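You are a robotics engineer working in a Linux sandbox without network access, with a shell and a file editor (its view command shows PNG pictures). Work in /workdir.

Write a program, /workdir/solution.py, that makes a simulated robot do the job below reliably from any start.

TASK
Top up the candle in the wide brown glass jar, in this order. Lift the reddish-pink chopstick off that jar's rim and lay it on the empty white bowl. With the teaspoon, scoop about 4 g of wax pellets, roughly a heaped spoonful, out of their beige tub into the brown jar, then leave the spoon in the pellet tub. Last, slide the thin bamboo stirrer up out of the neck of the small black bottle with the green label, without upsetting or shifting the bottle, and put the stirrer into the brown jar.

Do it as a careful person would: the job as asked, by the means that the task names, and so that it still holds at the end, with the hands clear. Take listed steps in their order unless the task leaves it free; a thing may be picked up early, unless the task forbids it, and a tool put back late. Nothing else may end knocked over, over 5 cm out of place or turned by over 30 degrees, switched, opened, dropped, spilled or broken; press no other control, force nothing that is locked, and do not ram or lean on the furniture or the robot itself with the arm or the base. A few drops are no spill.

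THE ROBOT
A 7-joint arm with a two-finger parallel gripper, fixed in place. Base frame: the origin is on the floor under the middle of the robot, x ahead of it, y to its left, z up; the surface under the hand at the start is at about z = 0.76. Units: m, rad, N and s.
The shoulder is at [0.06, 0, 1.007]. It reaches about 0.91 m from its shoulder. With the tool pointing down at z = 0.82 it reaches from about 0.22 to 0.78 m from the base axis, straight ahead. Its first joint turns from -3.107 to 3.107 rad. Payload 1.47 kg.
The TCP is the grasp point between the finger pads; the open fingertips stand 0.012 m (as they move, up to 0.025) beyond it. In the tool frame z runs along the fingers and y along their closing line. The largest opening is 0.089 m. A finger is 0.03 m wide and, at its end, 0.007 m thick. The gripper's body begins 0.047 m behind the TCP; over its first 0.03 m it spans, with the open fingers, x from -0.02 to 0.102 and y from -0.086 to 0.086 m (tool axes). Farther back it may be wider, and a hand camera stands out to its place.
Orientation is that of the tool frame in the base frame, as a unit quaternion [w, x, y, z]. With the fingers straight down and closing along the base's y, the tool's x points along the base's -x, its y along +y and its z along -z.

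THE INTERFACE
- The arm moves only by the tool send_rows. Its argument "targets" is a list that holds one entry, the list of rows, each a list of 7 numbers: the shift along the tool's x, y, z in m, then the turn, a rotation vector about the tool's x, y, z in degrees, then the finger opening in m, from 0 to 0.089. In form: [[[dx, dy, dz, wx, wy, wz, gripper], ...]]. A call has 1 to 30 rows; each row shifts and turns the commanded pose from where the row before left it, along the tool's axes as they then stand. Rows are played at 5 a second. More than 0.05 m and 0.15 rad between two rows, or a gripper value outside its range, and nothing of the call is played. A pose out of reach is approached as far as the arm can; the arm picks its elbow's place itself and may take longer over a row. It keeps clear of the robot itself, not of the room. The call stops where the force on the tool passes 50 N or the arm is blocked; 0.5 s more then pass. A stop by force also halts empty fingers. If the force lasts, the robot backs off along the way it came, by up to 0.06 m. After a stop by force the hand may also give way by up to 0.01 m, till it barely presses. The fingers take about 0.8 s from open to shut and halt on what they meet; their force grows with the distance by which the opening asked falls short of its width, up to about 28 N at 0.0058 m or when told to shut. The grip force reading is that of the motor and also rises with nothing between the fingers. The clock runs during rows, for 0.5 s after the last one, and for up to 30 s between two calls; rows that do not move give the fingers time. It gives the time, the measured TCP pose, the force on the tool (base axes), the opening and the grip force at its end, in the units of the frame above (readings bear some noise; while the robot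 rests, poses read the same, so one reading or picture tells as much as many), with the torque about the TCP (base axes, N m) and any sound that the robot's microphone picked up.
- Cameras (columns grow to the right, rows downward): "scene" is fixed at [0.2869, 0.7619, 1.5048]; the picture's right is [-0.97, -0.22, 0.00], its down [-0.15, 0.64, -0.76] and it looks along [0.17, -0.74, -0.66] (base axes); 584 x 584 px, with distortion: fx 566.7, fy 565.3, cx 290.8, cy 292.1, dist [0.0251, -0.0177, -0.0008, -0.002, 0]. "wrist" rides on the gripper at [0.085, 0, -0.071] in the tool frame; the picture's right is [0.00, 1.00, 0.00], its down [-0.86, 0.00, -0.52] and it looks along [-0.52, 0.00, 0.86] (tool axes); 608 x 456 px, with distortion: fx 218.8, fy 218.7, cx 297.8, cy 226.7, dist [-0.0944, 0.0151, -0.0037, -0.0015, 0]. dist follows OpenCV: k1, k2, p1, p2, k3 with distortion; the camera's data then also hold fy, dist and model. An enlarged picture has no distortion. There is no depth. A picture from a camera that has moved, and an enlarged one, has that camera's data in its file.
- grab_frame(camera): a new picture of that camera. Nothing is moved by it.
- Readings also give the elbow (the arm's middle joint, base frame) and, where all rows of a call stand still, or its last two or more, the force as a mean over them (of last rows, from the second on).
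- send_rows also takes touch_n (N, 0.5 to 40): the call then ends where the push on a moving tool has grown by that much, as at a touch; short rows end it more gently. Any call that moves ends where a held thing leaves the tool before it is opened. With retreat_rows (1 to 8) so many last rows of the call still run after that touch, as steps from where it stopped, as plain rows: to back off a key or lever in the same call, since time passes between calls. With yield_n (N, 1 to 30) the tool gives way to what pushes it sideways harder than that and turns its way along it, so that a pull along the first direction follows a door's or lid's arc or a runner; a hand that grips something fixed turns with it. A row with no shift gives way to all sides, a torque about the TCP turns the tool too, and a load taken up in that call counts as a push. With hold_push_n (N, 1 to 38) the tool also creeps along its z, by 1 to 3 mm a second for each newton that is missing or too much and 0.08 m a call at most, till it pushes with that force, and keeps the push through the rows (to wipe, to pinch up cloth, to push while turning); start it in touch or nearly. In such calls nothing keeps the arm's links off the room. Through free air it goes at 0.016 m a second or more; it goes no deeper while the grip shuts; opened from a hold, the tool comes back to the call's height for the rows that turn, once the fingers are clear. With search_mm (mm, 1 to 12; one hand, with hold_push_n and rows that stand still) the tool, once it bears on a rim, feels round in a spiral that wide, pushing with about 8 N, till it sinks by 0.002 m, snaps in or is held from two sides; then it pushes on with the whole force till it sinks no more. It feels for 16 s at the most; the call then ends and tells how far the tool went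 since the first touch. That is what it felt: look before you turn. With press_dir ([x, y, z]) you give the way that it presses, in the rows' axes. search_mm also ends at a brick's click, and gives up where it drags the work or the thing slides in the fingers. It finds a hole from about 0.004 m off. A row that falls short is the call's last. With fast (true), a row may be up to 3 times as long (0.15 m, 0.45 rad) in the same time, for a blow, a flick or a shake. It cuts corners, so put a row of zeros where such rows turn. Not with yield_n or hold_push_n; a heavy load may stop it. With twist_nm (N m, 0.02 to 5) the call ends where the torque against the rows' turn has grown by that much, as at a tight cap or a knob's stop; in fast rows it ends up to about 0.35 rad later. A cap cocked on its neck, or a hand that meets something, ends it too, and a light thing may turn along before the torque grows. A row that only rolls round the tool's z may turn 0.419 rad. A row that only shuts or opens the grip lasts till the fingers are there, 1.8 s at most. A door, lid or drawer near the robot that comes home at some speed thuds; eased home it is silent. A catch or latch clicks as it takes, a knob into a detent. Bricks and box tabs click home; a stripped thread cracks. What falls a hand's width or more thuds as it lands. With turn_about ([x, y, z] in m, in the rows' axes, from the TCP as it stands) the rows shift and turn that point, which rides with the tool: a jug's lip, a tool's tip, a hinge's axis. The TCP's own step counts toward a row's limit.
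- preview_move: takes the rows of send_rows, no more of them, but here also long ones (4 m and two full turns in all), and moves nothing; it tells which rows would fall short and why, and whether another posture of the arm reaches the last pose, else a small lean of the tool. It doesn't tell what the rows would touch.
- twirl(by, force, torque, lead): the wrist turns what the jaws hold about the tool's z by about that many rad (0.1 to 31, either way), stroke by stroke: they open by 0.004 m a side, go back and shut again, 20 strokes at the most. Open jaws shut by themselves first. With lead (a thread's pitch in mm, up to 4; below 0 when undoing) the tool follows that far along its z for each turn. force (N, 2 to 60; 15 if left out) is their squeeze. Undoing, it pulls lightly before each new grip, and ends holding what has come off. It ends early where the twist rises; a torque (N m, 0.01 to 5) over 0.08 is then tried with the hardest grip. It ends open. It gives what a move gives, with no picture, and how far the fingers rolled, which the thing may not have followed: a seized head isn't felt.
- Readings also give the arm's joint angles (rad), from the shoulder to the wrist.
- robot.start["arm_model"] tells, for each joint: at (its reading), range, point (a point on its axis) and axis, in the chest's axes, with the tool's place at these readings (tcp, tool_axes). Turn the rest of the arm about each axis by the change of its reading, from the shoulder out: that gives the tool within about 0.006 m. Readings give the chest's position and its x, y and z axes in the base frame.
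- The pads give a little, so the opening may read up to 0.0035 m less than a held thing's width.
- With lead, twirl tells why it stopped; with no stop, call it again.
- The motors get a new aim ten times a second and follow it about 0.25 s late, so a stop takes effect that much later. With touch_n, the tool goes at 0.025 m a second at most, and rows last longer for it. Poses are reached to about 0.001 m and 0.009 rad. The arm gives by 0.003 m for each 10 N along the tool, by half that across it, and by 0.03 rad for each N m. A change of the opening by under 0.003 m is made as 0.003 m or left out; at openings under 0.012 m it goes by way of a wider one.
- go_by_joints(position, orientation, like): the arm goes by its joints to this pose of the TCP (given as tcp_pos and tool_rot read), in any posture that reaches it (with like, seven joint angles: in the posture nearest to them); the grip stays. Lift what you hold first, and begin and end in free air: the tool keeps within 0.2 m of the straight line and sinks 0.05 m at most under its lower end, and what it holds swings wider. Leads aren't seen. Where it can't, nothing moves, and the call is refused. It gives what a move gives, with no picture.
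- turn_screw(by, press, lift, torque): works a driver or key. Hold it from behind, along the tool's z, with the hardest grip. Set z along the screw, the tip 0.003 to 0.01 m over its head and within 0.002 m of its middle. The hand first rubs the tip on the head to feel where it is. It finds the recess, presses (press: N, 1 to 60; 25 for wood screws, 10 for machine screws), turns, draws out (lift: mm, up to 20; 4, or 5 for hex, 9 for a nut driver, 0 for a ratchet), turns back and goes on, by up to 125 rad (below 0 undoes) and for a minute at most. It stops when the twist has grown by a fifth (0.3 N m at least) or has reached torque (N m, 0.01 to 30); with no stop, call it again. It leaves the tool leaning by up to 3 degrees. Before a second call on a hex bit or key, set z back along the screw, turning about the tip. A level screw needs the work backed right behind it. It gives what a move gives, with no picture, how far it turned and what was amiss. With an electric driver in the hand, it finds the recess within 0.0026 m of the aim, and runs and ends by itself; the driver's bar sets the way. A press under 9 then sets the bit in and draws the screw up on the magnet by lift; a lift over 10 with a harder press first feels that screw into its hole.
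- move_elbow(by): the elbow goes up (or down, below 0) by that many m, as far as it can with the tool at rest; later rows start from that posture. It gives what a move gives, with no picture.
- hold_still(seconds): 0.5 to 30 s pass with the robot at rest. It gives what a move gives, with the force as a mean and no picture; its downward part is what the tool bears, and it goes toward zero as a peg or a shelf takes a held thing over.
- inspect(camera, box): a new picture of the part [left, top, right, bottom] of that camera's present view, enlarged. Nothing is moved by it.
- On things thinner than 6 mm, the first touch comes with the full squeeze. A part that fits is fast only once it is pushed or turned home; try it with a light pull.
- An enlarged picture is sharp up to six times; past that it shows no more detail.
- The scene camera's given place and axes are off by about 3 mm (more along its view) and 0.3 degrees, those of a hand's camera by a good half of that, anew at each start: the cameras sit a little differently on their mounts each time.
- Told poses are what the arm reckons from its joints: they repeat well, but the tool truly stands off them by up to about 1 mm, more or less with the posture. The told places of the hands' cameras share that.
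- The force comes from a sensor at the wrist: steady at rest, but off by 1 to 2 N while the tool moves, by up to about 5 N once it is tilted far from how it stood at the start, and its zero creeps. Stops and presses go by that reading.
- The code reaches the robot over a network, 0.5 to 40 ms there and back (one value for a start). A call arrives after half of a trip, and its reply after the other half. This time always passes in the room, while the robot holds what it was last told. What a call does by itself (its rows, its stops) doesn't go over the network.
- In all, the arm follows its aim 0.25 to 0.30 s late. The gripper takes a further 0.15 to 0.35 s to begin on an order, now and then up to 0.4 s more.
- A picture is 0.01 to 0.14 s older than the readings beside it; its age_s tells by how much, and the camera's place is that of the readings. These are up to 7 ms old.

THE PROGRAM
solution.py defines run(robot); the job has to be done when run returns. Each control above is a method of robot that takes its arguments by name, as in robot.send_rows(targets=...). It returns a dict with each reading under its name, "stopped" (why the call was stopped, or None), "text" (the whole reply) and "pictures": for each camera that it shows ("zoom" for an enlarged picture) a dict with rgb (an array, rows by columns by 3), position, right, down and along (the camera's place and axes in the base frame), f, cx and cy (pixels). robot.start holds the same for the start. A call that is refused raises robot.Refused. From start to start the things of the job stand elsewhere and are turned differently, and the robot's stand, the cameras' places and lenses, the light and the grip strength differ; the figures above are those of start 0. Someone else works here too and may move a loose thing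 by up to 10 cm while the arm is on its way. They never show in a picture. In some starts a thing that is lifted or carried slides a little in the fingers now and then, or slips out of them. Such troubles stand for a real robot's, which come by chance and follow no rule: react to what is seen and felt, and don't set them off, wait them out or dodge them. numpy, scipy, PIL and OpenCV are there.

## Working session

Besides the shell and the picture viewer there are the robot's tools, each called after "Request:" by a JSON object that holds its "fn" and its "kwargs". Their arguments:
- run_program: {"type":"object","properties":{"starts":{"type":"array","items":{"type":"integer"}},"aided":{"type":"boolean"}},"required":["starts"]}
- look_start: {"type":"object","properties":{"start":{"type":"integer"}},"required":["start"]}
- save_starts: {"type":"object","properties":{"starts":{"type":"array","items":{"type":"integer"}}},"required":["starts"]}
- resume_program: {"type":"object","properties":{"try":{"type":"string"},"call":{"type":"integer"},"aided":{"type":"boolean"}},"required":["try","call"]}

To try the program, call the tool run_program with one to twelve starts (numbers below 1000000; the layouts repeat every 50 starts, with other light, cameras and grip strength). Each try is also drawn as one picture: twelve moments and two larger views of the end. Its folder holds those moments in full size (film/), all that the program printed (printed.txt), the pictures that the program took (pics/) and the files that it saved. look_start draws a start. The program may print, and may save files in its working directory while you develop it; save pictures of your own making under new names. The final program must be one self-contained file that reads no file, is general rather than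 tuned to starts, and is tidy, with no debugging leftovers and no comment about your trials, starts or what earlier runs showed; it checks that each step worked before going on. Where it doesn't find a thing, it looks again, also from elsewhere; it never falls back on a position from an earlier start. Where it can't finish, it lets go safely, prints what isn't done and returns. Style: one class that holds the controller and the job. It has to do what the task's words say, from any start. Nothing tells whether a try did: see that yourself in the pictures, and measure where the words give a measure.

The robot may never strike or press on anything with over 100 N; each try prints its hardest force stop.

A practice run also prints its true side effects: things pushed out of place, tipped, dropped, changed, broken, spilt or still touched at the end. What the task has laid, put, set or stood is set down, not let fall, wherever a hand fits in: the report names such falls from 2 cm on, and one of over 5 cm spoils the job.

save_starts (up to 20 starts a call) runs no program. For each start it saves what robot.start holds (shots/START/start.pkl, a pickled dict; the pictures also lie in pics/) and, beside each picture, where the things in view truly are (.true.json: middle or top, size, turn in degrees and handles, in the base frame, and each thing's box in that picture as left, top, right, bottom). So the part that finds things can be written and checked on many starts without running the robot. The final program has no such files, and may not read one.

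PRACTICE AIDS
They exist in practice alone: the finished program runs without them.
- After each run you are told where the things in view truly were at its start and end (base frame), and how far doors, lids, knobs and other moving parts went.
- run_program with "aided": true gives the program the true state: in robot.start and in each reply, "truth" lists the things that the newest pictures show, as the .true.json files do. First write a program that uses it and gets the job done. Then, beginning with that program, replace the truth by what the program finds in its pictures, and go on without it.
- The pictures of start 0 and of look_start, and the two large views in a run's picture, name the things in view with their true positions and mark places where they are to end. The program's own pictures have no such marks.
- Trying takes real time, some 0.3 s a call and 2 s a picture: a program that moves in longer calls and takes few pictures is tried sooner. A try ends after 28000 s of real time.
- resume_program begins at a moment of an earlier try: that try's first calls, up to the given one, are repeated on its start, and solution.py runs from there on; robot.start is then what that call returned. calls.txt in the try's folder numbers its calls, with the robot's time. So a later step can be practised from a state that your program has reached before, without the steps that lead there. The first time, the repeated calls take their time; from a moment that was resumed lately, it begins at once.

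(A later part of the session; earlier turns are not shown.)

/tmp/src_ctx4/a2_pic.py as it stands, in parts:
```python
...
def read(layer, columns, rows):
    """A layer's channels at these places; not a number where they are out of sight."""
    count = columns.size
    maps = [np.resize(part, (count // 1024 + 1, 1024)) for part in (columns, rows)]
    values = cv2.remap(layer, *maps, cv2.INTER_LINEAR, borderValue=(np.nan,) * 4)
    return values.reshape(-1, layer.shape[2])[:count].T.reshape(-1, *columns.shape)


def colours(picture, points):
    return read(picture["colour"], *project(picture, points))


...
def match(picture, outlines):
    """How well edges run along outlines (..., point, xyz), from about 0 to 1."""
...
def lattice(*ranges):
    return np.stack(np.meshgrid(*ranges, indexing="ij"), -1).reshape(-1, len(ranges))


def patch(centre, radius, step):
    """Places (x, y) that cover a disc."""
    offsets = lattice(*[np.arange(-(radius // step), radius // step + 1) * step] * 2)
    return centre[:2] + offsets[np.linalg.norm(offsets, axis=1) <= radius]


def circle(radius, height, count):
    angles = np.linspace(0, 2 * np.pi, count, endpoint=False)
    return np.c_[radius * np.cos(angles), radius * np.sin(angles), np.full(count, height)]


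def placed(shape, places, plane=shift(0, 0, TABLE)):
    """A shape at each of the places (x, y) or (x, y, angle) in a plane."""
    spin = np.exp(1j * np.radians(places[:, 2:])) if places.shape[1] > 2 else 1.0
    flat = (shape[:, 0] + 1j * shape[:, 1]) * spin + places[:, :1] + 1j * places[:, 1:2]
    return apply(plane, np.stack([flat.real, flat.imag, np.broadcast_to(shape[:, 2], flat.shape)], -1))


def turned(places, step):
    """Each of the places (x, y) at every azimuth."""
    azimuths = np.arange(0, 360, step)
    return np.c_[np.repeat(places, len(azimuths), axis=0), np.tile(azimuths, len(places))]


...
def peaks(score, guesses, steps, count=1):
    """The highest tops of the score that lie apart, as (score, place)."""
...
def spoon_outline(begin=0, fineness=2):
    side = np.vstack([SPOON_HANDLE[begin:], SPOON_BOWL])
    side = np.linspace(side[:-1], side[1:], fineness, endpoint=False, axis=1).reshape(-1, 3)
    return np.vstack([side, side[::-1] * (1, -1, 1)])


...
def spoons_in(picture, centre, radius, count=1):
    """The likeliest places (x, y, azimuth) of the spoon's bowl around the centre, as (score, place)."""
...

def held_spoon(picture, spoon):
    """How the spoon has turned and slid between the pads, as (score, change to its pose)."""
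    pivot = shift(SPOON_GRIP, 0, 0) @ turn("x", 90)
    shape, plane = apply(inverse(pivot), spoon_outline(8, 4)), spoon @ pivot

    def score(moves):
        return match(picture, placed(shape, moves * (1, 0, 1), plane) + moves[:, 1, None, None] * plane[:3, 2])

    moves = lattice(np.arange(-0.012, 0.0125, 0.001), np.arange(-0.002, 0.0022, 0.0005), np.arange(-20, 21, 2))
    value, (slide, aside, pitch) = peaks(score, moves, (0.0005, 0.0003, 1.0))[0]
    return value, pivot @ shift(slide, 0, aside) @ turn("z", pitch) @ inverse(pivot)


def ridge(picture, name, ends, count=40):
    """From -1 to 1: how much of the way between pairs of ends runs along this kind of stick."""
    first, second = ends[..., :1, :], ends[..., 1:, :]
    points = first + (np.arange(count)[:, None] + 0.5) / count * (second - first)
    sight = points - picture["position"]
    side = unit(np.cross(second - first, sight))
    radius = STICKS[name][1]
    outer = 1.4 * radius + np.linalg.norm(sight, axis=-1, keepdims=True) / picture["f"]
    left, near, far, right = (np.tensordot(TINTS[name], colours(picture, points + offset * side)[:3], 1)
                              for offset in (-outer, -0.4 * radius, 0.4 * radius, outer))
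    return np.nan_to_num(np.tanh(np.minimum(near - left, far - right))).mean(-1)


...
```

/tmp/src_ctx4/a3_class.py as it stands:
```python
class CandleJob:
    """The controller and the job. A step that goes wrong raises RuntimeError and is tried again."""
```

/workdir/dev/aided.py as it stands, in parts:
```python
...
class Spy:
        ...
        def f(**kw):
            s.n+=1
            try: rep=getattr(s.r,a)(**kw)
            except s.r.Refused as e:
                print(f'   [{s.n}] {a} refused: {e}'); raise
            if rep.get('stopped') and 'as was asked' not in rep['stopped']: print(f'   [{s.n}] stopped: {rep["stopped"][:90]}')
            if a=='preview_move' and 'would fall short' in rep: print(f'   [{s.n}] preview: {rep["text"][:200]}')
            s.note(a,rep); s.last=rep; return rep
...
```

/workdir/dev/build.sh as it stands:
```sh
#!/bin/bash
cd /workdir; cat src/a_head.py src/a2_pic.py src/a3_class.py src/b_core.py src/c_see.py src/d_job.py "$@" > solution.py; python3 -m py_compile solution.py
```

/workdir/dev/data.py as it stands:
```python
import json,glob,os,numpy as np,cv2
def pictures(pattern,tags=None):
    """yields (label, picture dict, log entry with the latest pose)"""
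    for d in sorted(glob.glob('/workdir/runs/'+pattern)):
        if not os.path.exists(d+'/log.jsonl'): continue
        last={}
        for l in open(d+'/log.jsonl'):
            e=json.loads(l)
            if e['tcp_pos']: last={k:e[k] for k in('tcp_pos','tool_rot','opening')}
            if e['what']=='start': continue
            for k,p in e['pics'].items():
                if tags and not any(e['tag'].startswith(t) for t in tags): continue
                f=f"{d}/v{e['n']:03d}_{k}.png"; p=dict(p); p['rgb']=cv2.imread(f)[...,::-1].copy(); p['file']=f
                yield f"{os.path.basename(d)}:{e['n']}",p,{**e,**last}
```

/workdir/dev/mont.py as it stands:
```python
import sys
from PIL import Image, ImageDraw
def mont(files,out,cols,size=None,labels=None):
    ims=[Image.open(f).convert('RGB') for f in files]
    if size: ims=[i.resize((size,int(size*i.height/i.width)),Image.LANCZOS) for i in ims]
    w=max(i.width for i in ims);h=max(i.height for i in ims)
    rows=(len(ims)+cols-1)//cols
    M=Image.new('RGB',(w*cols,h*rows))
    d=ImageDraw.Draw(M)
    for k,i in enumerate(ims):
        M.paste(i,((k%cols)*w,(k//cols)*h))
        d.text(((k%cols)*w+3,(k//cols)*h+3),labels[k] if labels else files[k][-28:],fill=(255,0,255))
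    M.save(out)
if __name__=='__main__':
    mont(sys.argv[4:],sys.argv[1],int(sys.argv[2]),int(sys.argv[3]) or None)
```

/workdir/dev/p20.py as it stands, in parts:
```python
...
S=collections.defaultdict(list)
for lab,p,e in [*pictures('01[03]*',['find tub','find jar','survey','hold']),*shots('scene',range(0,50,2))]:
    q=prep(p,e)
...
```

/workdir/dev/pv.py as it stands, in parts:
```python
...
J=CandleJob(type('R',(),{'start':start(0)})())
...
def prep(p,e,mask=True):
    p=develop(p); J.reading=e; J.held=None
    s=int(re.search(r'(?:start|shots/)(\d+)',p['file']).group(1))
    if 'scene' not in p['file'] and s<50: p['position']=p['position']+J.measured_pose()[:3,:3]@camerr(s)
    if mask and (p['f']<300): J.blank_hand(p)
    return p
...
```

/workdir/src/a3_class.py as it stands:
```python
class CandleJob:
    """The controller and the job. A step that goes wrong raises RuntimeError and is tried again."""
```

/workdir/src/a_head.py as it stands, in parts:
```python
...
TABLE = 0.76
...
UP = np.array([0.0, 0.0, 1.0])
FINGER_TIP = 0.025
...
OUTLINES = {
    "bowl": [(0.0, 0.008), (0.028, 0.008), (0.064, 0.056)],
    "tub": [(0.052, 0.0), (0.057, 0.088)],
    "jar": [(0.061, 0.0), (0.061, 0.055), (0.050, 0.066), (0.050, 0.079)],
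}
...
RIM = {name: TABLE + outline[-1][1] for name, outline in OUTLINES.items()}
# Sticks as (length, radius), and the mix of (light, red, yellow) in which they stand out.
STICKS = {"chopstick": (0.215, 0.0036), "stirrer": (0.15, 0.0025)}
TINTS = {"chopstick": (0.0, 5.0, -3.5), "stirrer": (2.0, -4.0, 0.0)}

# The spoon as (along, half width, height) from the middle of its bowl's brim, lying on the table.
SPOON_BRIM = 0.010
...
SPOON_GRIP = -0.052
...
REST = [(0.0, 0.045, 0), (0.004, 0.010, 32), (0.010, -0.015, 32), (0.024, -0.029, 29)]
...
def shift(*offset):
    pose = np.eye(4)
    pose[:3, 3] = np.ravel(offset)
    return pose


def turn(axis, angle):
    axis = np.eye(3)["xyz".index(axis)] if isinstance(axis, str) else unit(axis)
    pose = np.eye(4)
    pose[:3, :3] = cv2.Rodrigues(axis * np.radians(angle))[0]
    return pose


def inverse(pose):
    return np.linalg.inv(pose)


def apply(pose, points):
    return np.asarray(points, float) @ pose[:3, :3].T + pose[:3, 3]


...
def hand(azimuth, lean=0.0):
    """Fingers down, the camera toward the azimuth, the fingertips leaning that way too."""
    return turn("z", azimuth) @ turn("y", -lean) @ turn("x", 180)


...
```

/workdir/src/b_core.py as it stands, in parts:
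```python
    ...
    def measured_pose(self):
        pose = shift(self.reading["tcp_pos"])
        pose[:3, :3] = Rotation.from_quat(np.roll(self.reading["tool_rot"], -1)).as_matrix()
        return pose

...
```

```bash
cd /workdir; cat > dev/p22.py <<'E'
from pv import *
for lab,p,e in pictures(sys.argv[1],['confirm spoon','find spoon']):
    if 'spoon' not in e['fresh'] or p['f']>300: continue
    t=e['truth']['spoon']; c=np.array(t['centre'])[:2]+0.047*turn('z',t['yaw'])[:2,0]
    p=prep(p,e)
    v,pl=spoons_in(p,c+0.002,0.02)[0]
    d=(turn('z',-t['yaw'])[:2,:2]@(pl[:2]-c))*1000
    print(lab,e['tag'][:4],round(e['tcp_pos'][2],3),'op',e['opening'],'tilt',t['tilt'],'v %.2f'%v,np.round(d,1),round((pl[2]-t['yaw']+180)%360-180,1))
E
cd dev; OMP_NUM_THREADS=1 python3 p22.py '018_start1[45]'; cd ..; python3 - <<'E'
import sys; sys.path.insert(0,'dev')
from mont import mont
d='runs/018_start14/';e='runs/018_start15/'
mont([d+'v078_wrist.png',e+'v069_wrist.png',e+'v109_wrist.png',d+'v122_wrist.png'],'dev/m1.png',2,608)
E
```

```text
018_start14:45 find 1.037 op 0.0179 tilt 0 v 0.49 [-1.5 -0.3] 0.7
018_start14:50 conf 0.856 op 0.0258 tilt 0 v 0.54 [-1.7  0.2] -0.6
018_start14:52 conf 0.801 op 0.0258 tilt 18 v 0.50 [-0.4 -2.2] -1.9
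018_start14:61 find 1.037 op 0.0258 tilt 18 v 0.50 [-1.7 -1.7] -1.1
018_start14:63 find 1.02 op 0.0258 tilt 18 v 0.51 [-2.4 -1.8] -1.1
018_start14:68 conf 0.856 op 0.0 tilt 18 v 0.50 [-2.8 -3.8] -3.6
018_start14:70 conf 0.801 op 0.0 tilt 18 v 0.52 [-3.5 -3.6] -3.2
018_start14:78 conf 0.857 op 0.0258 tilt 0 v 0.60 [-1.5  0.1] -0.1
018_start14:87 find 1.036 op 0.0258 tilt 0 v 0.56 [-1.5 -0.2] 0.9
018_start14:92 conf 0.856 op 0.0 tilt 0 v 0.65 [-1.5  0.1] 0.5
018_start14:94 conf 0.8 op 0.0 tilt 0 v 0.70 [-0.9  0. ] 0.3
018_start14:102 conf 0.857 op 0.0258 tilt 0 v 0.59 [-1.1 -0.3] -0.1
018_start14:104 conf 0.799 op 0.0258 tilt 0 v 0.60 [-1.  -0.6] -0.1
018_start15:44 find 1.178 op 0.018 tilt 0 v 0.45 [-0.3  0.3] 1.2
018_start15:46 find 1.037 op 0.018 tilt 0 v 0.53 [0.7 0.3] 0.3
018_start15:51 conf 0.856 op 0.026 tilt 0 v 0.40 [-4.8 -0.8] -0.5
018_start15:53 conf 0.801 op 0.026 tilt 13 v 0.41 [1.4 2.8] 4.0
018_start15:62 find 1.037 op 0.026 tilt 13 v 0.56 [1.  1.9] 1.7
018_start15:64 find 1.021 op 0.026 tilt 13 v 0.57 [0.5 1.2] 0.9
018_start15:69 conf 0.855 op 0.0 tilt 13 v 0.49 [-1.5  2.4] 2.5
018_start15:78 find 1.037 op 0.026 tilt 13 v 0.56 [0.5 0.9] 0.8
018_start15:83 conf 0.855 op 0.0 tilt 13 v 0.41 [-1.  -1.2] 0.4
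018_start15:85 conf 0.798 op 0.0 tilt 13 v 0.46 [-2.2  0.9] -2.2
018_start15:93 conf 0.856 op 0.026 tilt 0 v 0.36 [0.8 6.7] 4.6
018_start15:102 find 1.036 op 0.026 tilt 0 v 0.50 [ 0.1 -0.1] 0.4
018_start15:107 conf 0.854 op 0.0 tilt 0 v 0.38 [-0.2 -1.3] -4.2
018_start15:109 conf 0.8 op 0.0 tilt 0 v 0.38 [3.1 1.6] 3.8
018_start15:118 find 1.036 op 0.026 tilt 0 v 0.54 [0.4 0.1] 0.2
018_start15:123 conf 0.855 op 0.0 tilt 0 v 0.37 [ 1.1 -1.2] -4.0
018_start15:125 conf 0.798 op 0.0 tilt 0 v 0.37 [-0.9 -1.4] 7.0
018_start15:133 conf 0.856 op 0.026 tilt 5 v 0.38 [1.2 3. ] -2.3
018_start15:135 conf 0.801 op 0.026 tilt 5 v 0.33 [ 1.6 -1.8] 179.4
```

View /workdir/dev/m1.png

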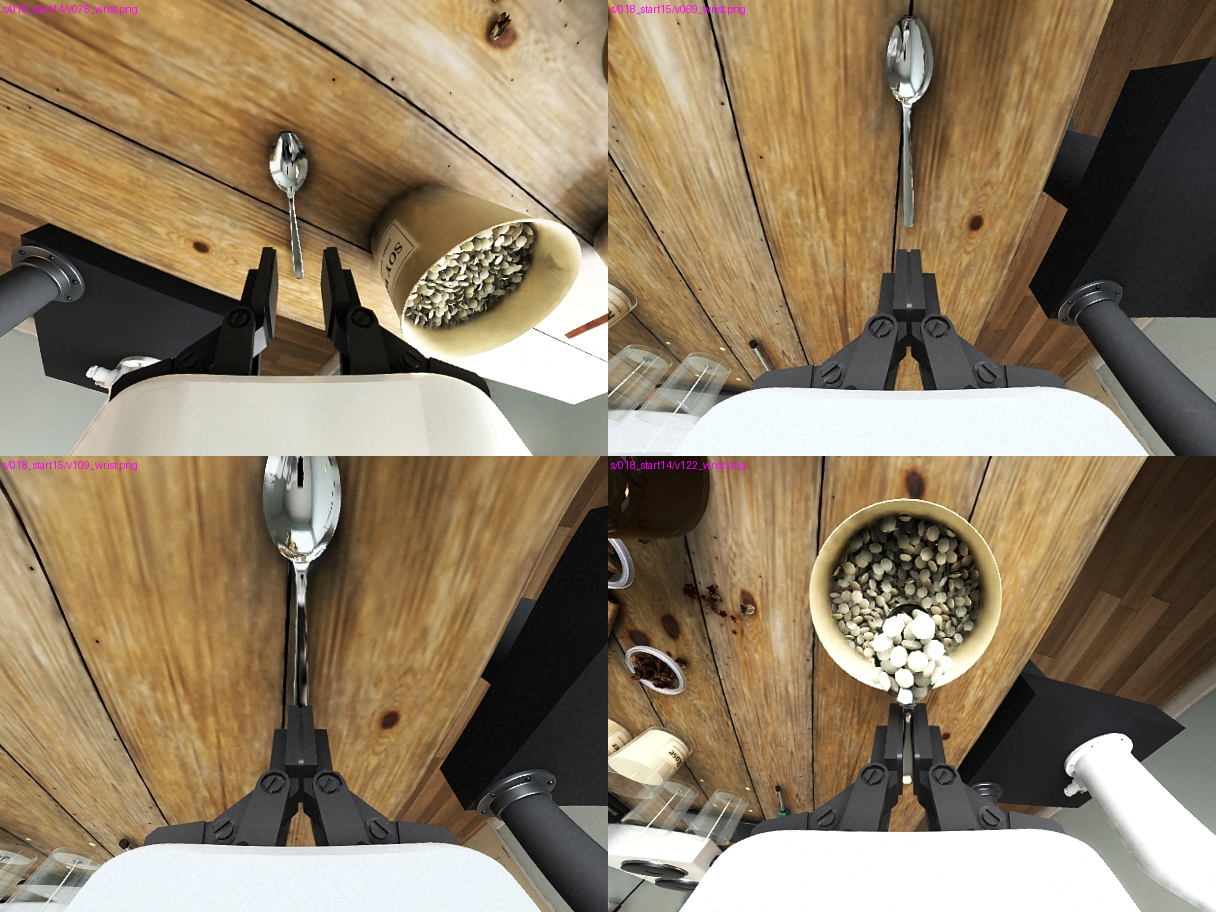

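```bash
cd /workdir; cat > dev/p23.py <<'E'
from pv import *
hold=shift(UP*0.0005)@shift(SPOON_GRIP,0,0.016*np.sin(np.radians(5))-SPOON_BRIM)@hand(0,5)@shift(0,0,-FINGER_TIP)
for lab,p,e in pictures(sys.argv[1],['hold spoon']):
    t=e['truth']['spoon']; p=prep(p,e,False); S=J.measured_pose()@inverse(hold)
    v,ch=held_spoon(p,S); F=S@ch
    pit=lambda P:-np.degrees(np.arcsin(P[2,0]))
    d=apply(inverse(S),t['centre'])-(-0.047,0,-0.003)
    print(lab,'op',e['opening'],'nominal %.1f fit %.1f true |%d|'%(pit(S),pit(F),t['tilt']),'v %.2f'%v,'slide fit',np.round((apply(ch,(SPOON_GRIP,0,0))-(SPOON_GRIP,0,0))*1000,1),'true',np.round(d*1000,1))
E
cd dev; OMP_NUM_THREADS=1 python3 p23.py '01[78]_start*'; cd ..; python3 - <<'E'
import sys; sys.path.insert(0,'dev')
from mont import mont
from data import *
fs=[p['file'] for l,p,e in pictures('018*',['count']) if e['tag']=='count']
mont(fs,'dev/m1.png',3,480)
E
```

```text
017_start10:59 op 0.0084 nominal 0.2 fit 15.2 true |0| v 0.42 slide fit [6.9 0.7 0. ] true [-142.8  233.1 -121.4]
017_start10:64 op 0.0084 nominal -15.3 fit 5.9 true |0| v 0.31 slide fit [ 7.4 -1.3  0. ] true [-443.2   73.    -6.2]
017_start10:69 op 0.0084 nominal -9.0 fit 7.0 true |0| v 0.32 slide fit [ 7.8 -2.1  0. ] true [-434.6   72.5  -56.7]
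017_start10:74 op 0.0084 nominal -23.5 fit -6.1 true |0| v 0.33 slide fit [ 8.3 -1.9  0. ] true [-425.9   73.6   55.4]
017_start10:79 op 0.0084 nominal -36.7 fit -25.4 true |0| v 0.34 slide fit [10.6 -0.5  0. ] true [-397.3   72.9  152.6]
017_start10:130 op 0.0084 nominal -36.8 fit -25.5 true |0| v 0.33 slide fit [10.3 -0.7  0. ] true [-396.8   74.4  152.1]
017_start10:183 op 0.0084 nominal -36.7 fit -25.5 true |0| v 0.35 slide fit [10.3 -0.3  0. ] true [-397.1   75.   151.9]
017_start10:234 op 0.0084 nominal -36.8 fit -24.6 true |0| v 0.35 slide fit [10.2 -0.6  0. ] true [-397.2   73.5  152.2]
017_start11:59 op 0.0073 nominal 0.2 fit 1.7 true |3| v 0.58 slide fit [0.2 0.1 0. ] true [-0.3  0.5  0.4]
017_start11:64 op 0.0073 nominal -0.1 fit 3.1 true |3| v 0.34 slide fit [-0.4 -0.1  0. ] true [ 0.1 -0.1 -0.2]
017_start11:69 op 0.0073 nominal -3.2 fit 1.9 true |3| v 0.34 slide fit [-0.2 -0.2  0. ] true [-0.4 -0.5 -0.3]
017_start11:86 op 0.0073 nominal -3.0 fit -1.6 true |3| v 0.30 slide fit [-0.6  0.7  0. ] true [-0.5  0.5  0.8]
018_start10:62 op 0.0072 nominal -0.2 fit -0.9 true |0| v 0.58 slide fit [-0.2 -1.2  0. ] true [-0.7 -0.5  0.4]
018_start10:67 op 0.0072 nominal -0.1 fit -0.2 true |0| v 0.45 slide fit [-0.1 -1.9  0. ] true [ 0.1 -0.7  1. ]
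018_start10:84 op 0.0072 nominal 0.2 fit -6.6 true |5| v 0.48 slide fit [-0.1 -1.4  0. ] true [-0.1 -0.4  2.2]
018_start10:87 op 0.0072 nominal 6.9 fit 0.4 true |3| v 0.47 slide fit [-0.1 -0.7  0. ] true [-0.2 -0.1  2.2]
018_start12:58 op 0.0072 nominal -0.1 fit -0.4 true |1| v 0.62 slide fit [ 0.3 -0.3  0. ] true [0.  0.2 0.2]
018_start12:63 op 0.0072 nominal -0.0 fit -0.5 true |1| v 0.45 slide fit [ 0.6 -0.5  0. ] true [-0.2  0.1  0.5]
018_start12:80 op 0.0072 nominal -0.0 fit -9.0 true |6| v 0.48 slide fit [0.2 0.1 0. ] true [0.1 0.2 2.7]
018_start12:83 op 0.0072 nominal 9.2 fit -0.6 true |4| v 0.50 slide fit [0.4 0.2 0. ] true [-0.4  0.4  2.5]
018_start13:59 op 0.0071 nominal -0.1 fit -0.6 true |2| v 0.56 slide fit [-0.4  0.   0. ] true [-0.6 -0.2  0.8]
018_start13:64 op 0.0071 nominal 0.1 fit 5.5 true |5| v 0.32 slide fit [0.1 0.6 0. ] true [-0.3 -0.5 -1.1]
018_start13:69 op 0.0069 nominal -5.3 fit 6.9 true |4| v 0.35 slide fit [0.9 0.3 0. ] true [-1.2  0.3 -2.1]
018_start13:74 op 0.0069 nominal -12.5 fit -0.0 true |5| v 0.31 slide fit [0.8 0.3 0. ] true [-1.7  0.5 -2.7]
018_start13:91 op 0.0069 nominal -12.1 fit 8.0 true |5| v 0.30 slide fit [-2.9  0.4  0. ] true [-6.   0.5 -3.5]
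018_start13:94 op 0.0069 nominal -20.8 fit 0.5 true |6| v 0.26 slide fit [-2.7  0.5  0. ] true [-6.1  0.1 -3.7]
018_start13:102 op 0.0069 nominal -21.3 fit -0.4 true |6| v 0.25 slide fit [-2.7  0.2  0. ] true [-5.9  0.1 -3.6]
018_start14:111 op 0.0072 nominal 10.2 fit -0.9 true |0| v 0.49 slide fit [-1.3  0.   0. ] true [0.4 0.3 1.6]
018_start14:116 op 0.0072 nominal 10.0 fit 1.5 true |0| v 0.47 slide fit [-2.5 -1.2  0. ] true [-0.2  0.3  1.6]
018_start14:127 op 0.0068 nominal 10.1 fit 0.6 true |4| v 0.28 slide fit [-4.2 -1.5  0. ] true [-3.4  0.2  3.5]
018_start14:138 op 0.0068 nominal 10.1 fit -2.4 true |2| v 0.27 slide fit [-8.1 -1.1  0. ] true [-3.7  1.2  4.7]
018_start15:142 op 0.0072 nominal 0.1 fit 0.6 true |3| v 0.61 slide fit [ 0.1 -0.6  0. ] true [0.5 0.2 0.5]
018_start15:147 op 0.0072 nominal -0.1 fit 8.0 true |7| v 0.34 slide fit [ 0.8 -0.3  0. ] true [-0.4 -0.2 -1.4]
018_start15:152 op 0.0072 nominal -8.0 fit 1.0 true |3| v 0.40 slide fit [ 0.8 -0.4  0. ] true [-0.1  0.1 -1. ]
018_start15:169 op 0.0068 nominal -8.0 fit 13.0 true |11| v 0.36 slide fit [-0.9 -0.2  0. ] true [-3.7  0.4 -2.3]
018_start15:172 op 0.0068 nominal -21.5 fit -0.7 true |4| v 0.31 slide fit [-0.8 -0.3  0. ] true [-2.8  0.3 -2. ]
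018_start17:59 op 0.0072 nominal -0.0 fit 0.5 true |0| v 0.63 slide fit [ 0.1 -0.5  0. ] true [ 1.7 -1.2 -1.1]
018_start17:64 op 0.0072 nominal -0.1 fit 1.5 true |0| v 0.34 slide fit [ 0.6 -0.5  0. ] true [ 0.8 -1.4 -1.1]
018_start17:86 op 0.0072 nominal 0.2 fit -3.0 true |4| v 0.36 slide fit [0.4 0.4 0. ] true [ 0.6 -0.7  0.5]
018_start17:89 op 0.0072 nominal 3.2 fit 0.9 true |2| v 0.37 slide fit [0.2 0.6 0. ] true [ 0.7 -0.8  0.3]
```

View /workdir/dev/m1.png

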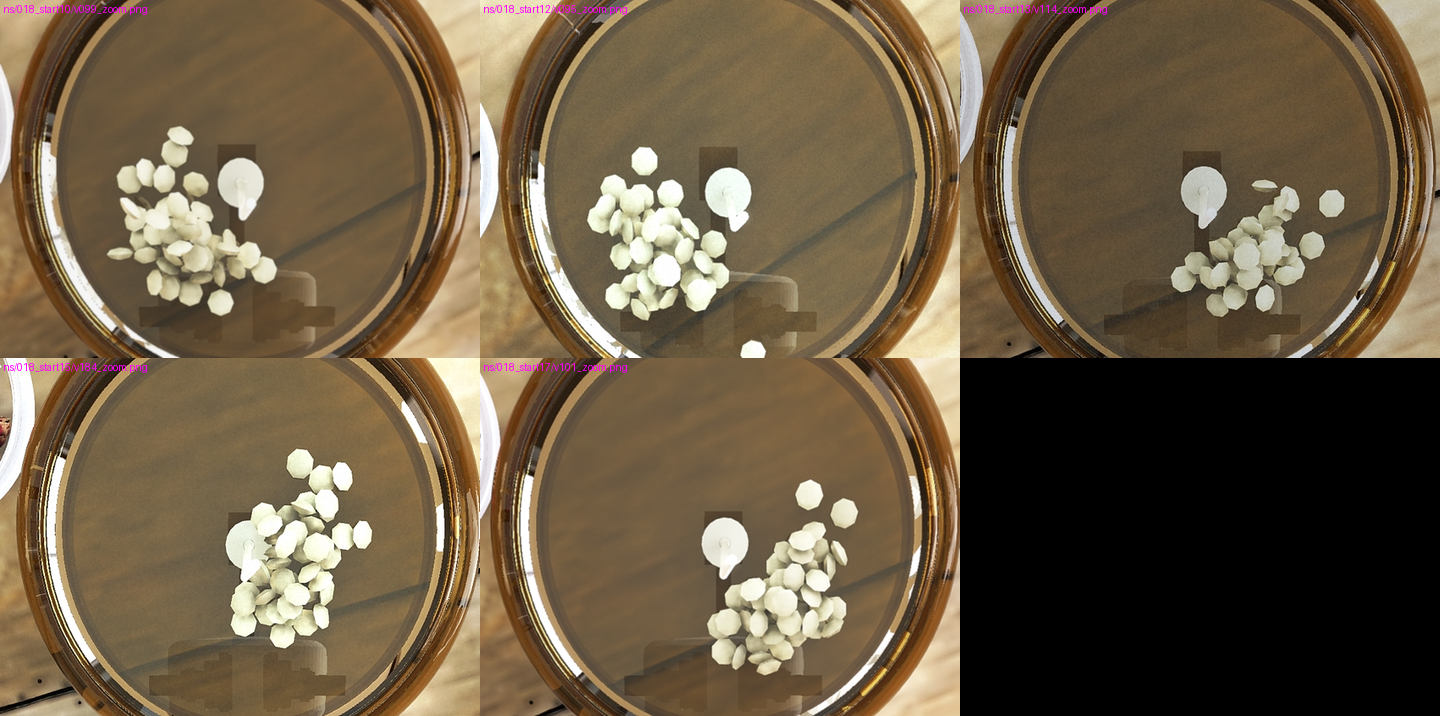

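```bash
cd /workdir; cat > dev/p24.py <<'E'
from pv import *
out={}
for lab,p,e in pictures('01[378]_start*',['find jar','count0']):
    if p['f']>300 or 'jar' not in e['truth']: continue
    c=np.array(e['truth']['jar']['centre'][:2]); p=prep(p,e)
    if np.linalg.norm(p['position'][:2]-c)>0.12: continue
    pts=np.insert(patch(c,0.04,0.001),2,TABLE+0.012,axis=1)
    L=colours(p,pts)[0]; ring=np.nanmedian(colours(p,placed(circle(0.057,0.058,32),c[None]))[0]); lo=np.nanpercentile(L,20)
    out.setdefault(lab.split(':')[0],[]).append('%s:%.2f/%.2f %d,%d'%(lab.split(':')[1],lo,lo-ring,(L>lo+0.4).sum(),(L>lo+0.55).sum()))
for k,v in out.items(): print(k,' | '.join(v))
E
cd dev; OMP_NUM_THREADS=1 python3 p24.py; cd ..; python3 - <<'E'
import sys; sys.path.insert(0,'dev')
from mont import mont
from data import *
fs=[p['file'] for l,p,e in pictures('018_start17',['find stirrer'])]
print([f[-14:-10] for f in fs])
mont(fs[:4],'dev/m1.png',2,608)
E
```

```text
013_start16 6:3.96/0.05 856,715 | 32:4.00/0.04 216,189 | 78:3.97/0.05 820,594 | 107:3.98/0.04 1336,988
013_start2 6:4.09/0.01 867,723 | 32:4.13/0.15 191,165 | 78:4.12/0.13 1144,848 | 107:4.11/0.14 1469,1148
013_start3 6:4.08/0.10 801,671 | 32:4.05/0.22 176,160 | 80:4.05/0.15 1048,754 | 109:4.07/0.25 1344,974
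013_start4 6:4.08/0.09 870,722 | 32:4.17/0.15 202,177 | 78:4.17/0.07 1124,802 | 107:4.18/0.13 1580,1142
013_start5 6:4.14/0.05 881,754 | 32:4.18/0.14 243,212 | 78:4.16/0.14 909,602 | 107:4.13/0.10 1313,1016
013_start6 8:4.18/0.11 793,673 | 33:4.19/0.15 216,193 | 83:4.21/0.20 990,698 | 112:4.11/0.15 1469,1152
013_start8 8:3.96/0.03 875,704 | 34:3.99/0.05 265,225 | 50:3.99/0.05 237,202 | 100:4.03/0.01 273,234 | 129:5.12/0.82 0,0
013_start9 6:4.00/0.08 849,715 | 32:4.08/0.19 173,154 | 81:4.11/0.19 1249,875 | 110:4.12/0.10 1548,1215
017_start10 8:4.11/0.01 861,685 | 41:4.15/0.03 217,187
017_start11 8:4.11/0.08 855,698 | 41:4.15/0.10 206,181 | 96:4.11/0.09 1157,837 | 99:4.09/0.07 1066,769 | 127:4.07/0.07 1535,1173
018_start10 8:4.10/0.04 851,675 | 41:4.12/0.07 222,186 | 98:4.14/0.10 1162,847 | 101:4.10/0.10 1168,798 | 129:4.17/0.07 1584,1239
018_start12 8:4.23/0.14 811,654 | 40:4.18/0.13 215,187 | 94:4.25/0.13 1134,887 | 97:4.15/0.14 1154,896 | 125:4.23/0.17 1486,1124
018_start13 8:4.04/0.17 786,645 | 41:4.07/0.17 182,160 | 113:4.02/0.16 888,675 | 116:4.03/0.15 806,577 | 144:4.07/0.18 1351,1101
018_start14 8:4.07/0.19 763,634 | 41:4.12/0.21 184,162 | 57:4.15/0.20 173,151 | 83:4.18/0.21 180,160
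018_start15 8:4.20/0.17 777,659 | 40:4.20/0.19 181,165 | 58:4.20/0.22 177,157 | 74:4.18/0.21 188,169 | 98:4.17/0.18 177,158 | 114:4.24/0.22 178,157 | 183:4.17/0.18 1066,838 | 186:4.14/0.20 1105,860 | 221:4.17/0.19 1332,1063
018_start17 8:4.13/0.07 797,646 | 41:4.25/0.18 196,170 | 100:4.18/0.20 1062,808 | 103:4.24/0.19 1111,836 | 168:4.18/0.14 1415,1097
['v105', 'v107', 'v109', 'v111', 'v113', 'v115', 'v117', 'v119', 'v121', 'v123', 'v125', 'v127', 'v129', 'v131', 'v133', 'v135', 'v137', 'v139', 'v140', 'v142', 'v144', 'v146']
```

View /workdir/dev/m1.png

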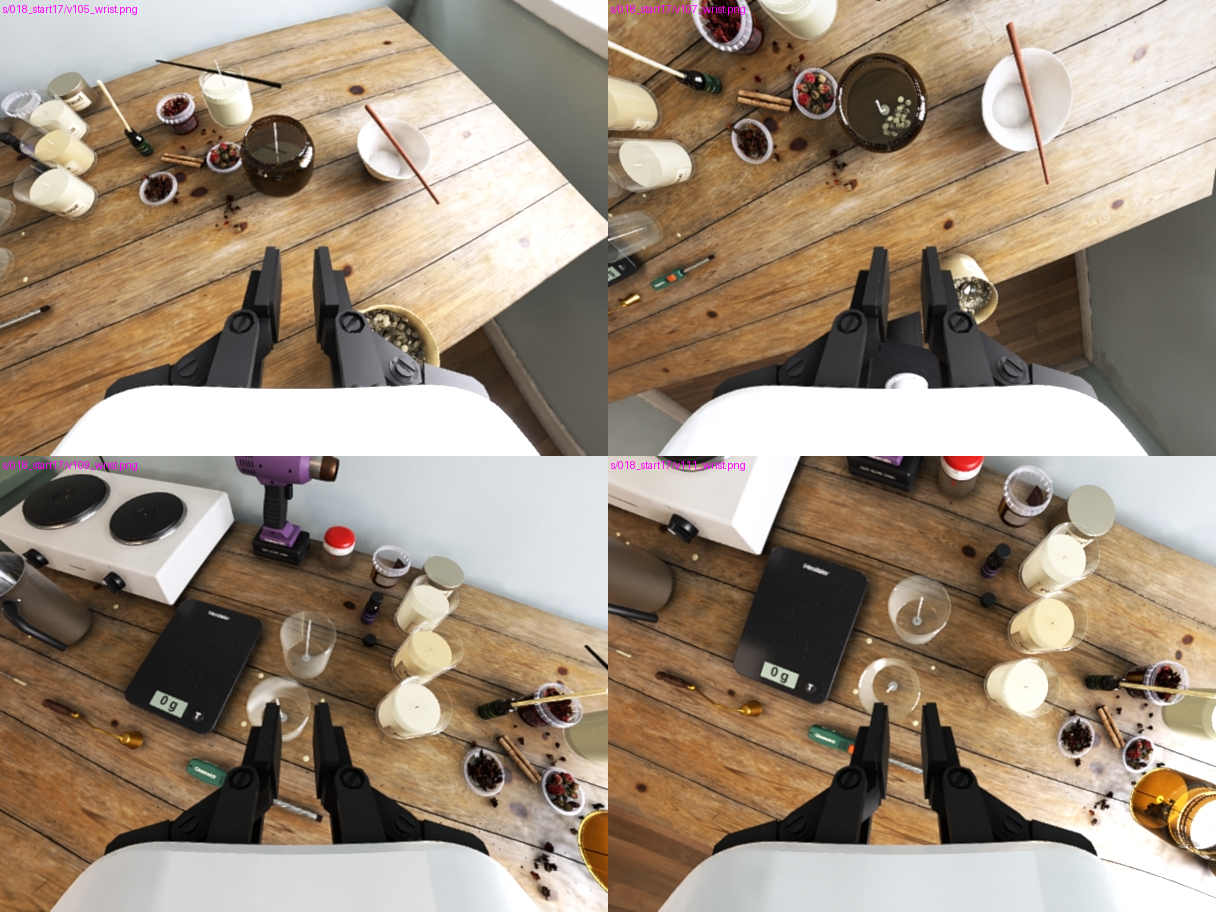

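```bash
cd /workdir; python3 - <<'E'
import sys; sys.path.insert(0,'dev')
from PIL import Image
from mont import mont
from data import *
fs=[(l,p['file'],e['tag']) for l,p,e in pictures('013_start8') if e['n']>=98 and p['f']<300]
print([(l,t) for l,f,t in fs])
fs=[f for l,f,t in fs]
o=[]
for k,f in enumerate([fs[0],fs[-4],fs[-3],fs[-2],fs[-1],'runs/018_start17/v002_wrist.png']):
    o.append(f)
mont(o,'dev/m1.png',3,480)
E
```

```text
[('013_start8:98', 'find tub'), ('013_start8:100', 'find jar'), ('013_start8:102', 'find stirrer'), ('013_start8:105', 'find stirrer'), ('013_start8:111', 'confirm stirrer'), ('013_start8:113', 'confirm stirrer'), ('013_start8:118', 'hold stirrer'), ('013_start8:121', 'hold stirrer'), ('013_start8:129', 'find jar')]
```

View /workdir/dev/m1.png

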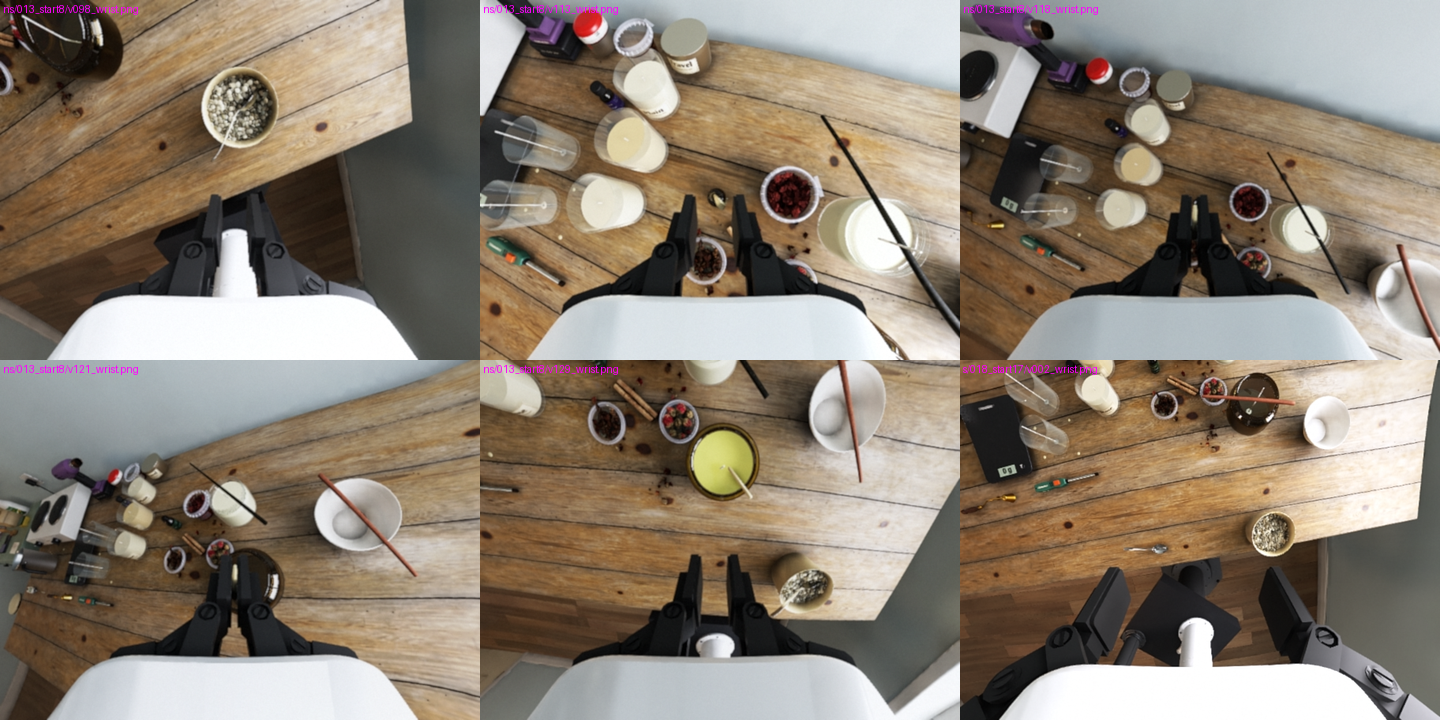

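```bash
cd /workdir; python3 - <<'E'
def sub(path,old,new):
    s=open(path).read(); assert s.count(old)==1,(path,old[:60],s.count(old)); open(path,'w').write(s.replace(old,new))
P='src/a2_pic.py'
sub(P,'''def held_spoon(''','''def spoon_near(picture, place):
    """The spoon's outline right by a place (x, y, azimuth), as (score, place)."""
    offsets = lattice(*[np.arange(-0.007, 0.0075, 0.001)] * 2, np.arange(-6, 6.5, 1.5))
    return peaks(lambda places: match(picture, placed(spoon_outline() + UP * SPOON_BRIM, places)),
                 place + offsets, (0.0005, 0.0005, 0.7))[0]


def spoon_in_tub(picture, tub):
    """How well the picture shows the spoon leaning in the tub."""
    _, height, pitch = REST[-1]
    shape = apply(shift(UP * (RIM["tub"] - TABLE + height)) @ turn("y", pitch), spoon_outline())
    return peaks(lambda places: match(picture, placed(shape, places)),
                 turned(patch(tub, 0.04, 0.002), 4), (0.001, 0.001, 1.5))[0][0]


def held_spoon(''')
sub(P,'''def ridge(picture, name, ends, count=40):''','''def grams_in_jar(picture, jar):
    """Roughly how much wax lies in the jar as pellets, by the pale area on its dark floor."""
    floor = colours(picture, np.insert(patch(jar, 0.042, 0.001), 2, TABLE + 0.012, axis=1))[0]
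    glass = np.nanmedian(colours(picture, placed(circle(0.057, 0.058, 32), jar[None]))[0])
    pale = floor > min(np.nanpercentile(floor, 20), glass + 0.25) + 0.4
    return (pale.sum() * 1e-6 - WICK_AREA) / AREA_PER_GRAM


def ridge(picture, name, ends, count=40):''')
open(P,'a').write('''

def stirrer_in_jar(picture, jar):
    """From -1 to 1: whether the stirrer's upper part leans on the jar's rim."""
    radius, height = OUTLINES["jar"][-1]
    upper = np.array([(-0.028, 0, height - 0.018), (0.012, 0, height + 0.013)])
    around, askew = lattice(np.arange(0, 360, 1.0), np.arange(-40, 41, 4)).T
    places = np.c_[jar + radius * np.c_[np.cos(np.radians(around)), np.sin(np.radians(around))], around + askew]
    return ridge(picture, "stirrer in wax", placed(upper, places), 20).max()
''')
H='src/a_head.py'
sub(H,'''STICKS = {"chopstick": (0.215, 0.0036), "stirrer": (0.15, 0.0025)}
TINTS = {"chopstick": (0.0, 5.0, -3.5), "stirrer": (2.0, -4.0, 0.0)}
''','''STICKS = {"chopstick": (0.215, 0.0036), "stirrer": (0.15, 0.0025), "stirrer in wax": (0.15, 0.0025)}
TINTS = {"chopstick": (0.0, 5.0, -3.5), "stirrer": (2.0, -4.0, 0.0), "stirrer in wax": (2.0, -2.0, -2.0)}

# Pale areas on the jar's floor as seen from above, in square metres.
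WICK_AREA = 2.1e-4
AREA_PER_GRAM = 2.3e-4
''')
E
cat > dev/p25.py <<'E'
from pv import *
out={}
for lab,p,e in pictures('01[378]_start*',['confirm spoon']):
    if 'spoon' not in e['fresh'] or p['f']>300 or lab.startswith('017_start10'): continue
    t=e['truth']['spoon']; c=np.array(t['centre'])[:2]+0.047*turn('z',t['yaw'])[:2,0]
    p=prep(p,e)
    v,pl=spoon_near(p,np.r_[c+0.0023,t['yaw']+2])
    d=(turn('z',-t['yaw'])[:2,:2]@(pl[:2]-c))*1000
    f=max(spoon_near(p,np.r_[c+r*turn('z',a)[:2,0],t['yaw']])[0] for r in(0.02,0.05) for a in range(0,360,60))
    out.setdefault(lab.split(':')[0],[]).append('%.2f/%.2f (%.0f %.1f %.0f)'%(v,f,*d,(pl[2]-t['yaw']+180)%360-180))
for k,v in out.items(): print(k,' | '.join(v))
out={}
for lab,p,e in pictures('01[378]_start*',['find jar']):
    if p['f']>300 or 'jar' not in e['truth']: continue
    c=np.array(e['truth']['jar']['centre'][:2]); p=prep(p,e)
    if np.linalg.norm(p['position'][:2]-c)>0.12 or e['n']<20: continue
    out.setdefault(lab.split(':')[0],[]).append('%s: %.1fg s%.2f'%(lab.split(':')[1],grams_in_jar(p,c),stirrer_in_jar(p,c)))
for k,v in out.items(): print(k,' | '.join(v))
out={}
for lab,p,e in pictures('01[378]_start*',['find tub','intub']):
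    if p['f']>300 or 'tub' not in e['truth']: continue
    c=np.array(e['truth']['tub']['centre'][:2]); p=prep(p,e)
    if np.linalg.norm(p['position'][:2]-c)>0.12 or e['n']<20: continue
    out.setdefault(lab.split(':')[0],[]).append('%s%s %.2f'%(lab.split(':')[1],'*'*(e['truth']['spoon']['centre'][2]>.8),spoon_in_tub(p,c)))
print([k[4:]+' '+' | '.join(v[-2:]) for k,v in out.items()])
E
cd dev; OMP_NUM_THREADS=1 python3 p25.py
```

```text
013_start16 0.64/0.28 (1 0.0 -0) | 0.63/0.27 (0 -0.4 0)
013_start2 0.56/0.34 (0 -1.6 -0) | 0.58/0.28 (0 -1.5 -0)
013_start3 0.54/0.40 (-0 0.7 -0) | 0.47/0.50 (-0 0.4 0)
013_start4 0.59/0.32 (-0 0.3 -0) | 0.63/0.27 (-0 -0.2 -0)
013_start5 0.66/0.36 (1 -1.1 -0) | 0.66/0.39 (1 -0.5 -0)
013_start6 0.65/0.43 (-0 0.5 0) | 0.63/0.43 (0 0.2 0)
013_start8 0.53/0.39 (1 0.8 1) | 0.53/0.46 (-4 3.7 3) | 0.55/0.35 (0 1.1 1) | 0.51/0.39 (0 0.8 1)
013_start9 0.49/0.36 (1 -0.5 0) | 0.52/0.30 (1 -1.5 -1)
017_start11 0.51/0.28 (1 0.7 0) | 0.55/0.26 (0 0.8 0)
018_start10 0.63/0.32 (1 0.1 -0) | 0.64/0.27 (1 0.2 0)
018_start12 0.55/0.35 (-0 0.2 0) | 0.61/0.32 (1 0.6 0)
018_start13 0.51/0.27 (-0 -0.2 0) | 0.55/0.27 (0 -0.2 1)
018_start14 0.54/0.33 (-2 0.3 -1) | 0.50/0.33 (-0 -2.2 -2) | 0.50/0.31 (-3 -3.8 -4) | 0.55/0.37 (-2 -3.8 -3) | 0.60/0.34 (-1 0.1 -0) | 0.65/0.36 (-2 0.1 0) | 0.70/0.39 (-1 0.1 0) | 0.59/0.37 (-1 -0.3 -0) | 0.60/0.29 (-1 -0.7 -0)
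018_start15 0.60/0.33 (0 -0.2 0) | 0.41/0.36 (0 0.9 1) | 0.54/0.36 (0 -0.1 -2) | 0.52/0.37 (1 -0.2 -1) | 0.54/0.40 (1 0.2 -1) | 0.60/0.34 (0 -1.0 -0) | 0.59/0.40 (0 -1.1 -0) | 0.59/0.37 (1 -0.7 -0) | 0.60/0.39 (0 -0.9 -0) | 0.57/0.40 (0 -0.9 -0) | 0.56/0.33 (0 -1.0 -1) | 0.58/0.35 (0 -0.5 -0)
018_start17 0.64/0.39 (-2 0.7 0) | 0.65/0.37 (-2 0.6 -0)
013_start16 32: 0.0g s0.09 | 78: 2.7g s0.14 | 107: 5.1g s0.92
013_start2 32: -0.1g s0.04 | 78: 4.2g s0.29 | 107: 5.8g s0.90
013_start3 32: -0.1g s0.09 | 80: 3.9g s0.24 | 109: 5.3g s0.97
013_start4 32: -0.0g s0.11 | 78: 4.2g s0.30 | 107: 6.3g s0.90
013_start5 32: 0.1g s0.11 | 78: 3.3g s0.14 | 107: 5.1g s0.83
013_start6 33: 0.0g s0.04 | 83: 3.7g s0.22 | 112: 5.9g s0.90
013_start8 34: 0.2g s0.09 | 50: 0.1g s0.09 | 100: 0.3g s0.11 | 129: 22.0g s0.87
013_start9 32: -0.2g s0.09 | 81: 4.7g s0.17 | 110: 6.0g s0.91
017_start10 41: 0.0g s0.08
017_start11 41: -0.0g s0.12 | 99: 3.7g s0.20 | 127: 6.0g s0.99
018_start10 41: 0.1g s0.13 | 101: 4.3g s0.22 | 129: 6.2g s0.94
018_start12 40: 0.0g s0.07 | 97: 4.2g s0.18 | 125: 5.8g s0.97
018_start13 41: -0.1g s0.10 | 116: 2.7g s0.19 | 144: 5.2g s0.93
018_start14 41: -0.1g s0.05 | 57: -0.2g s0.07 | 83: -0.1g s0.03
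018_start15 40: -0.1g s0.12 | 58: -0.1g s0.04 | 74: -0.1g s0.04 | 98: -0.1g s0.08 | 114: -0.1g s0.03 | 186: 3.9g s0.19 | 221: 5.0g s0.85
018_start17 41: -0.1g s0.10 | 103: 4.0g s0.17 | 168: 5.4g s0.93
['start16 34 0.25 | 76* 0.37', 'start2 34 0.28 | 76* 0.25', 'start3 34 0.25 | 78* 0.33', 'start4 34 0.27 | 76* 0.30', 'start5 34 0.28 | 76* 0.26', 'start6 35 0.24 | 81* 0.35', 'start8 54 0.37 | 98* 0.33', 'start9 34 0.32 | 79* 0.27', 'start10 278 0.38 | 282 0.38', 'start11 43 0.27 | 94* 0.38', 'start10 95* 0.37 | 96* 0.39', 'start12 91* 0.25 | 92* 0.26', 'start13 110* 0.34 | 111* 0.33', 'start14 59 0.29 | 85 0.29', 'start15 180* 0.36 | 181* 0.36', 'start17 97* 0.34 | 98* 0.34']
```

```bash
cd /workdir; python3 - <<'E'
def sub(path,old,new):
    s=open(path).read(); assert s.count(old)==1,(path,old[:60],s.count(old)); open(path,'w').write(s.replace(old,new))
P='src/a2_pic.py'
s=open(P).read()
a=s.index('def spoon_in_tub('); b=s.index('def held_spoon(')
s=s[:a]+s[b:]
a=s.index('def stirrer_in_jar(')
s=s[:a]+'''def leans_on_rim(picture, name, vessel, centre):
    """From -1 to 1: whether something of this kind leans out over a vessel's rim."""
    radius, height = OUTLINES[vessel][-1]
    piece = np.outer(RIM_PIECES[vessel], (0.8, 0, 0.6)) + UP * (height + 0.003)
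    around, askew = lattice(np.arange(0, 360, 1.0), np.arange(-40, 41, 4)).T
    places = np.c_[centre + radius * np.c_[np.cos(np.radians(around)), np.sin(np.radians(around))], around + askew]
    return ridge(picture, name, placed(piece, places), 20).max()
'''
open(P,'w').write(s)
H='src/a_head.py'
sub(H,'''"stirrer in wax": (0.15, 0.0025)}''','''"stirrer in wax": (0.15, 0.0025), "handle": (0.09, 0.004)}''')
sub(H,'''"stirrer in wax": (2.0, -2.0, -2.0)}''','''"stirrer in wax": (2.0, -2.0, -2.0), "handle": (0.0, -4.0, -4.0)}
RIM_PIECES = {"jar": (-0.035, 0.015), "tub": (-0.012, 0.025)}''')
E
cat > dev/p26.py <<'E'
from pv import *
D=[]
for lab,p,e in pictures('01[378]_start*',['find tub']):
    if p['f']>300 or 'tub' not in e['truth']: continue
    c=np.array(e['truth']['tub']['centre'][:2]); p=prep(p,e)
    if np.linalg.norm(p['position'][:2]-c)>0.12: continue
    D.append((lab,p,c,e['truth']['spoon']['centre'][2]>.8))
for tint in [(0,-4,-4),(-1,-4,-4),(0,-2,-6),(0,-6,-6),(0,0,-8)]:
  for pc in [(-0.012,0.025),(-0.008,0.016)]:
    TINTS['handle']=tint; RIM_PIECES['tub']=pc
    V=[(leans_on_rim(p,'handle','tub',c),y) for l,p,c,y in D]
    print(tint,pc,'true',np.round(sorted(v for v,y in V if y)[:5],2),'false',np.round(sorted(v for v,y in V if not y)[-4:],2))
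E
cd dev; OMP_NUM_THREADS=1 python3 p26.py
```

```text
(0, -4, -4) (-0.012, 0.025) true [0.2  0.48 0.61 0.61 0.62] false [0.38 0.38 0.38 0.4 ]
(0, -4, -4) (-0.008, 0.016) true [0.19 0.56 0.6  0.61 0.62] false [0.41 0.42 0.46 0.49]
(-1, -4, -4) (-0.012, 0.025) true [0.28 0.28 0.4  0.5  0.54] false [0.31 0.32 0.33 0.33]
(-1, -4, -4) (-0.008, 0.016) true [0.25 0.26 0.42 0.52 0.53] false [0.41 0.45 0.49 0.52]
(0, -2, -6) (-0.012, 0.025) true [0.25 0.52 0.62 0.62 0.62] false [0.27 0.27 0.27 0.27]
(0, -2, -6) (-0.008, 0.016) true [0.23 0.58 0.61 0.62 0.62] false [0.35 0.36 0.36 0.36]
(0, -6, -6) (-0.012, 0.025) true [0.25 0.62 0.67 0.67 0.68] false [0.51 0.52 0.52 0.54]
(0, -6, -6) (-0.008, 0.016) true [0.27 0.63 0.65 0.69 0.69] false [0.54 0.56 0.57 0.59]
(0, 0, -8) (-0.012, 0.025) true [0.28 0.55 0.62 0.62 0.63] false [0.35 0.35 0.36 0.37]
(0, 0, -8) (-0.008, 0.016) true [0.26 0.61 0.61 0.62 0.63] false [0.42 0.43 0.43 0.47]
```

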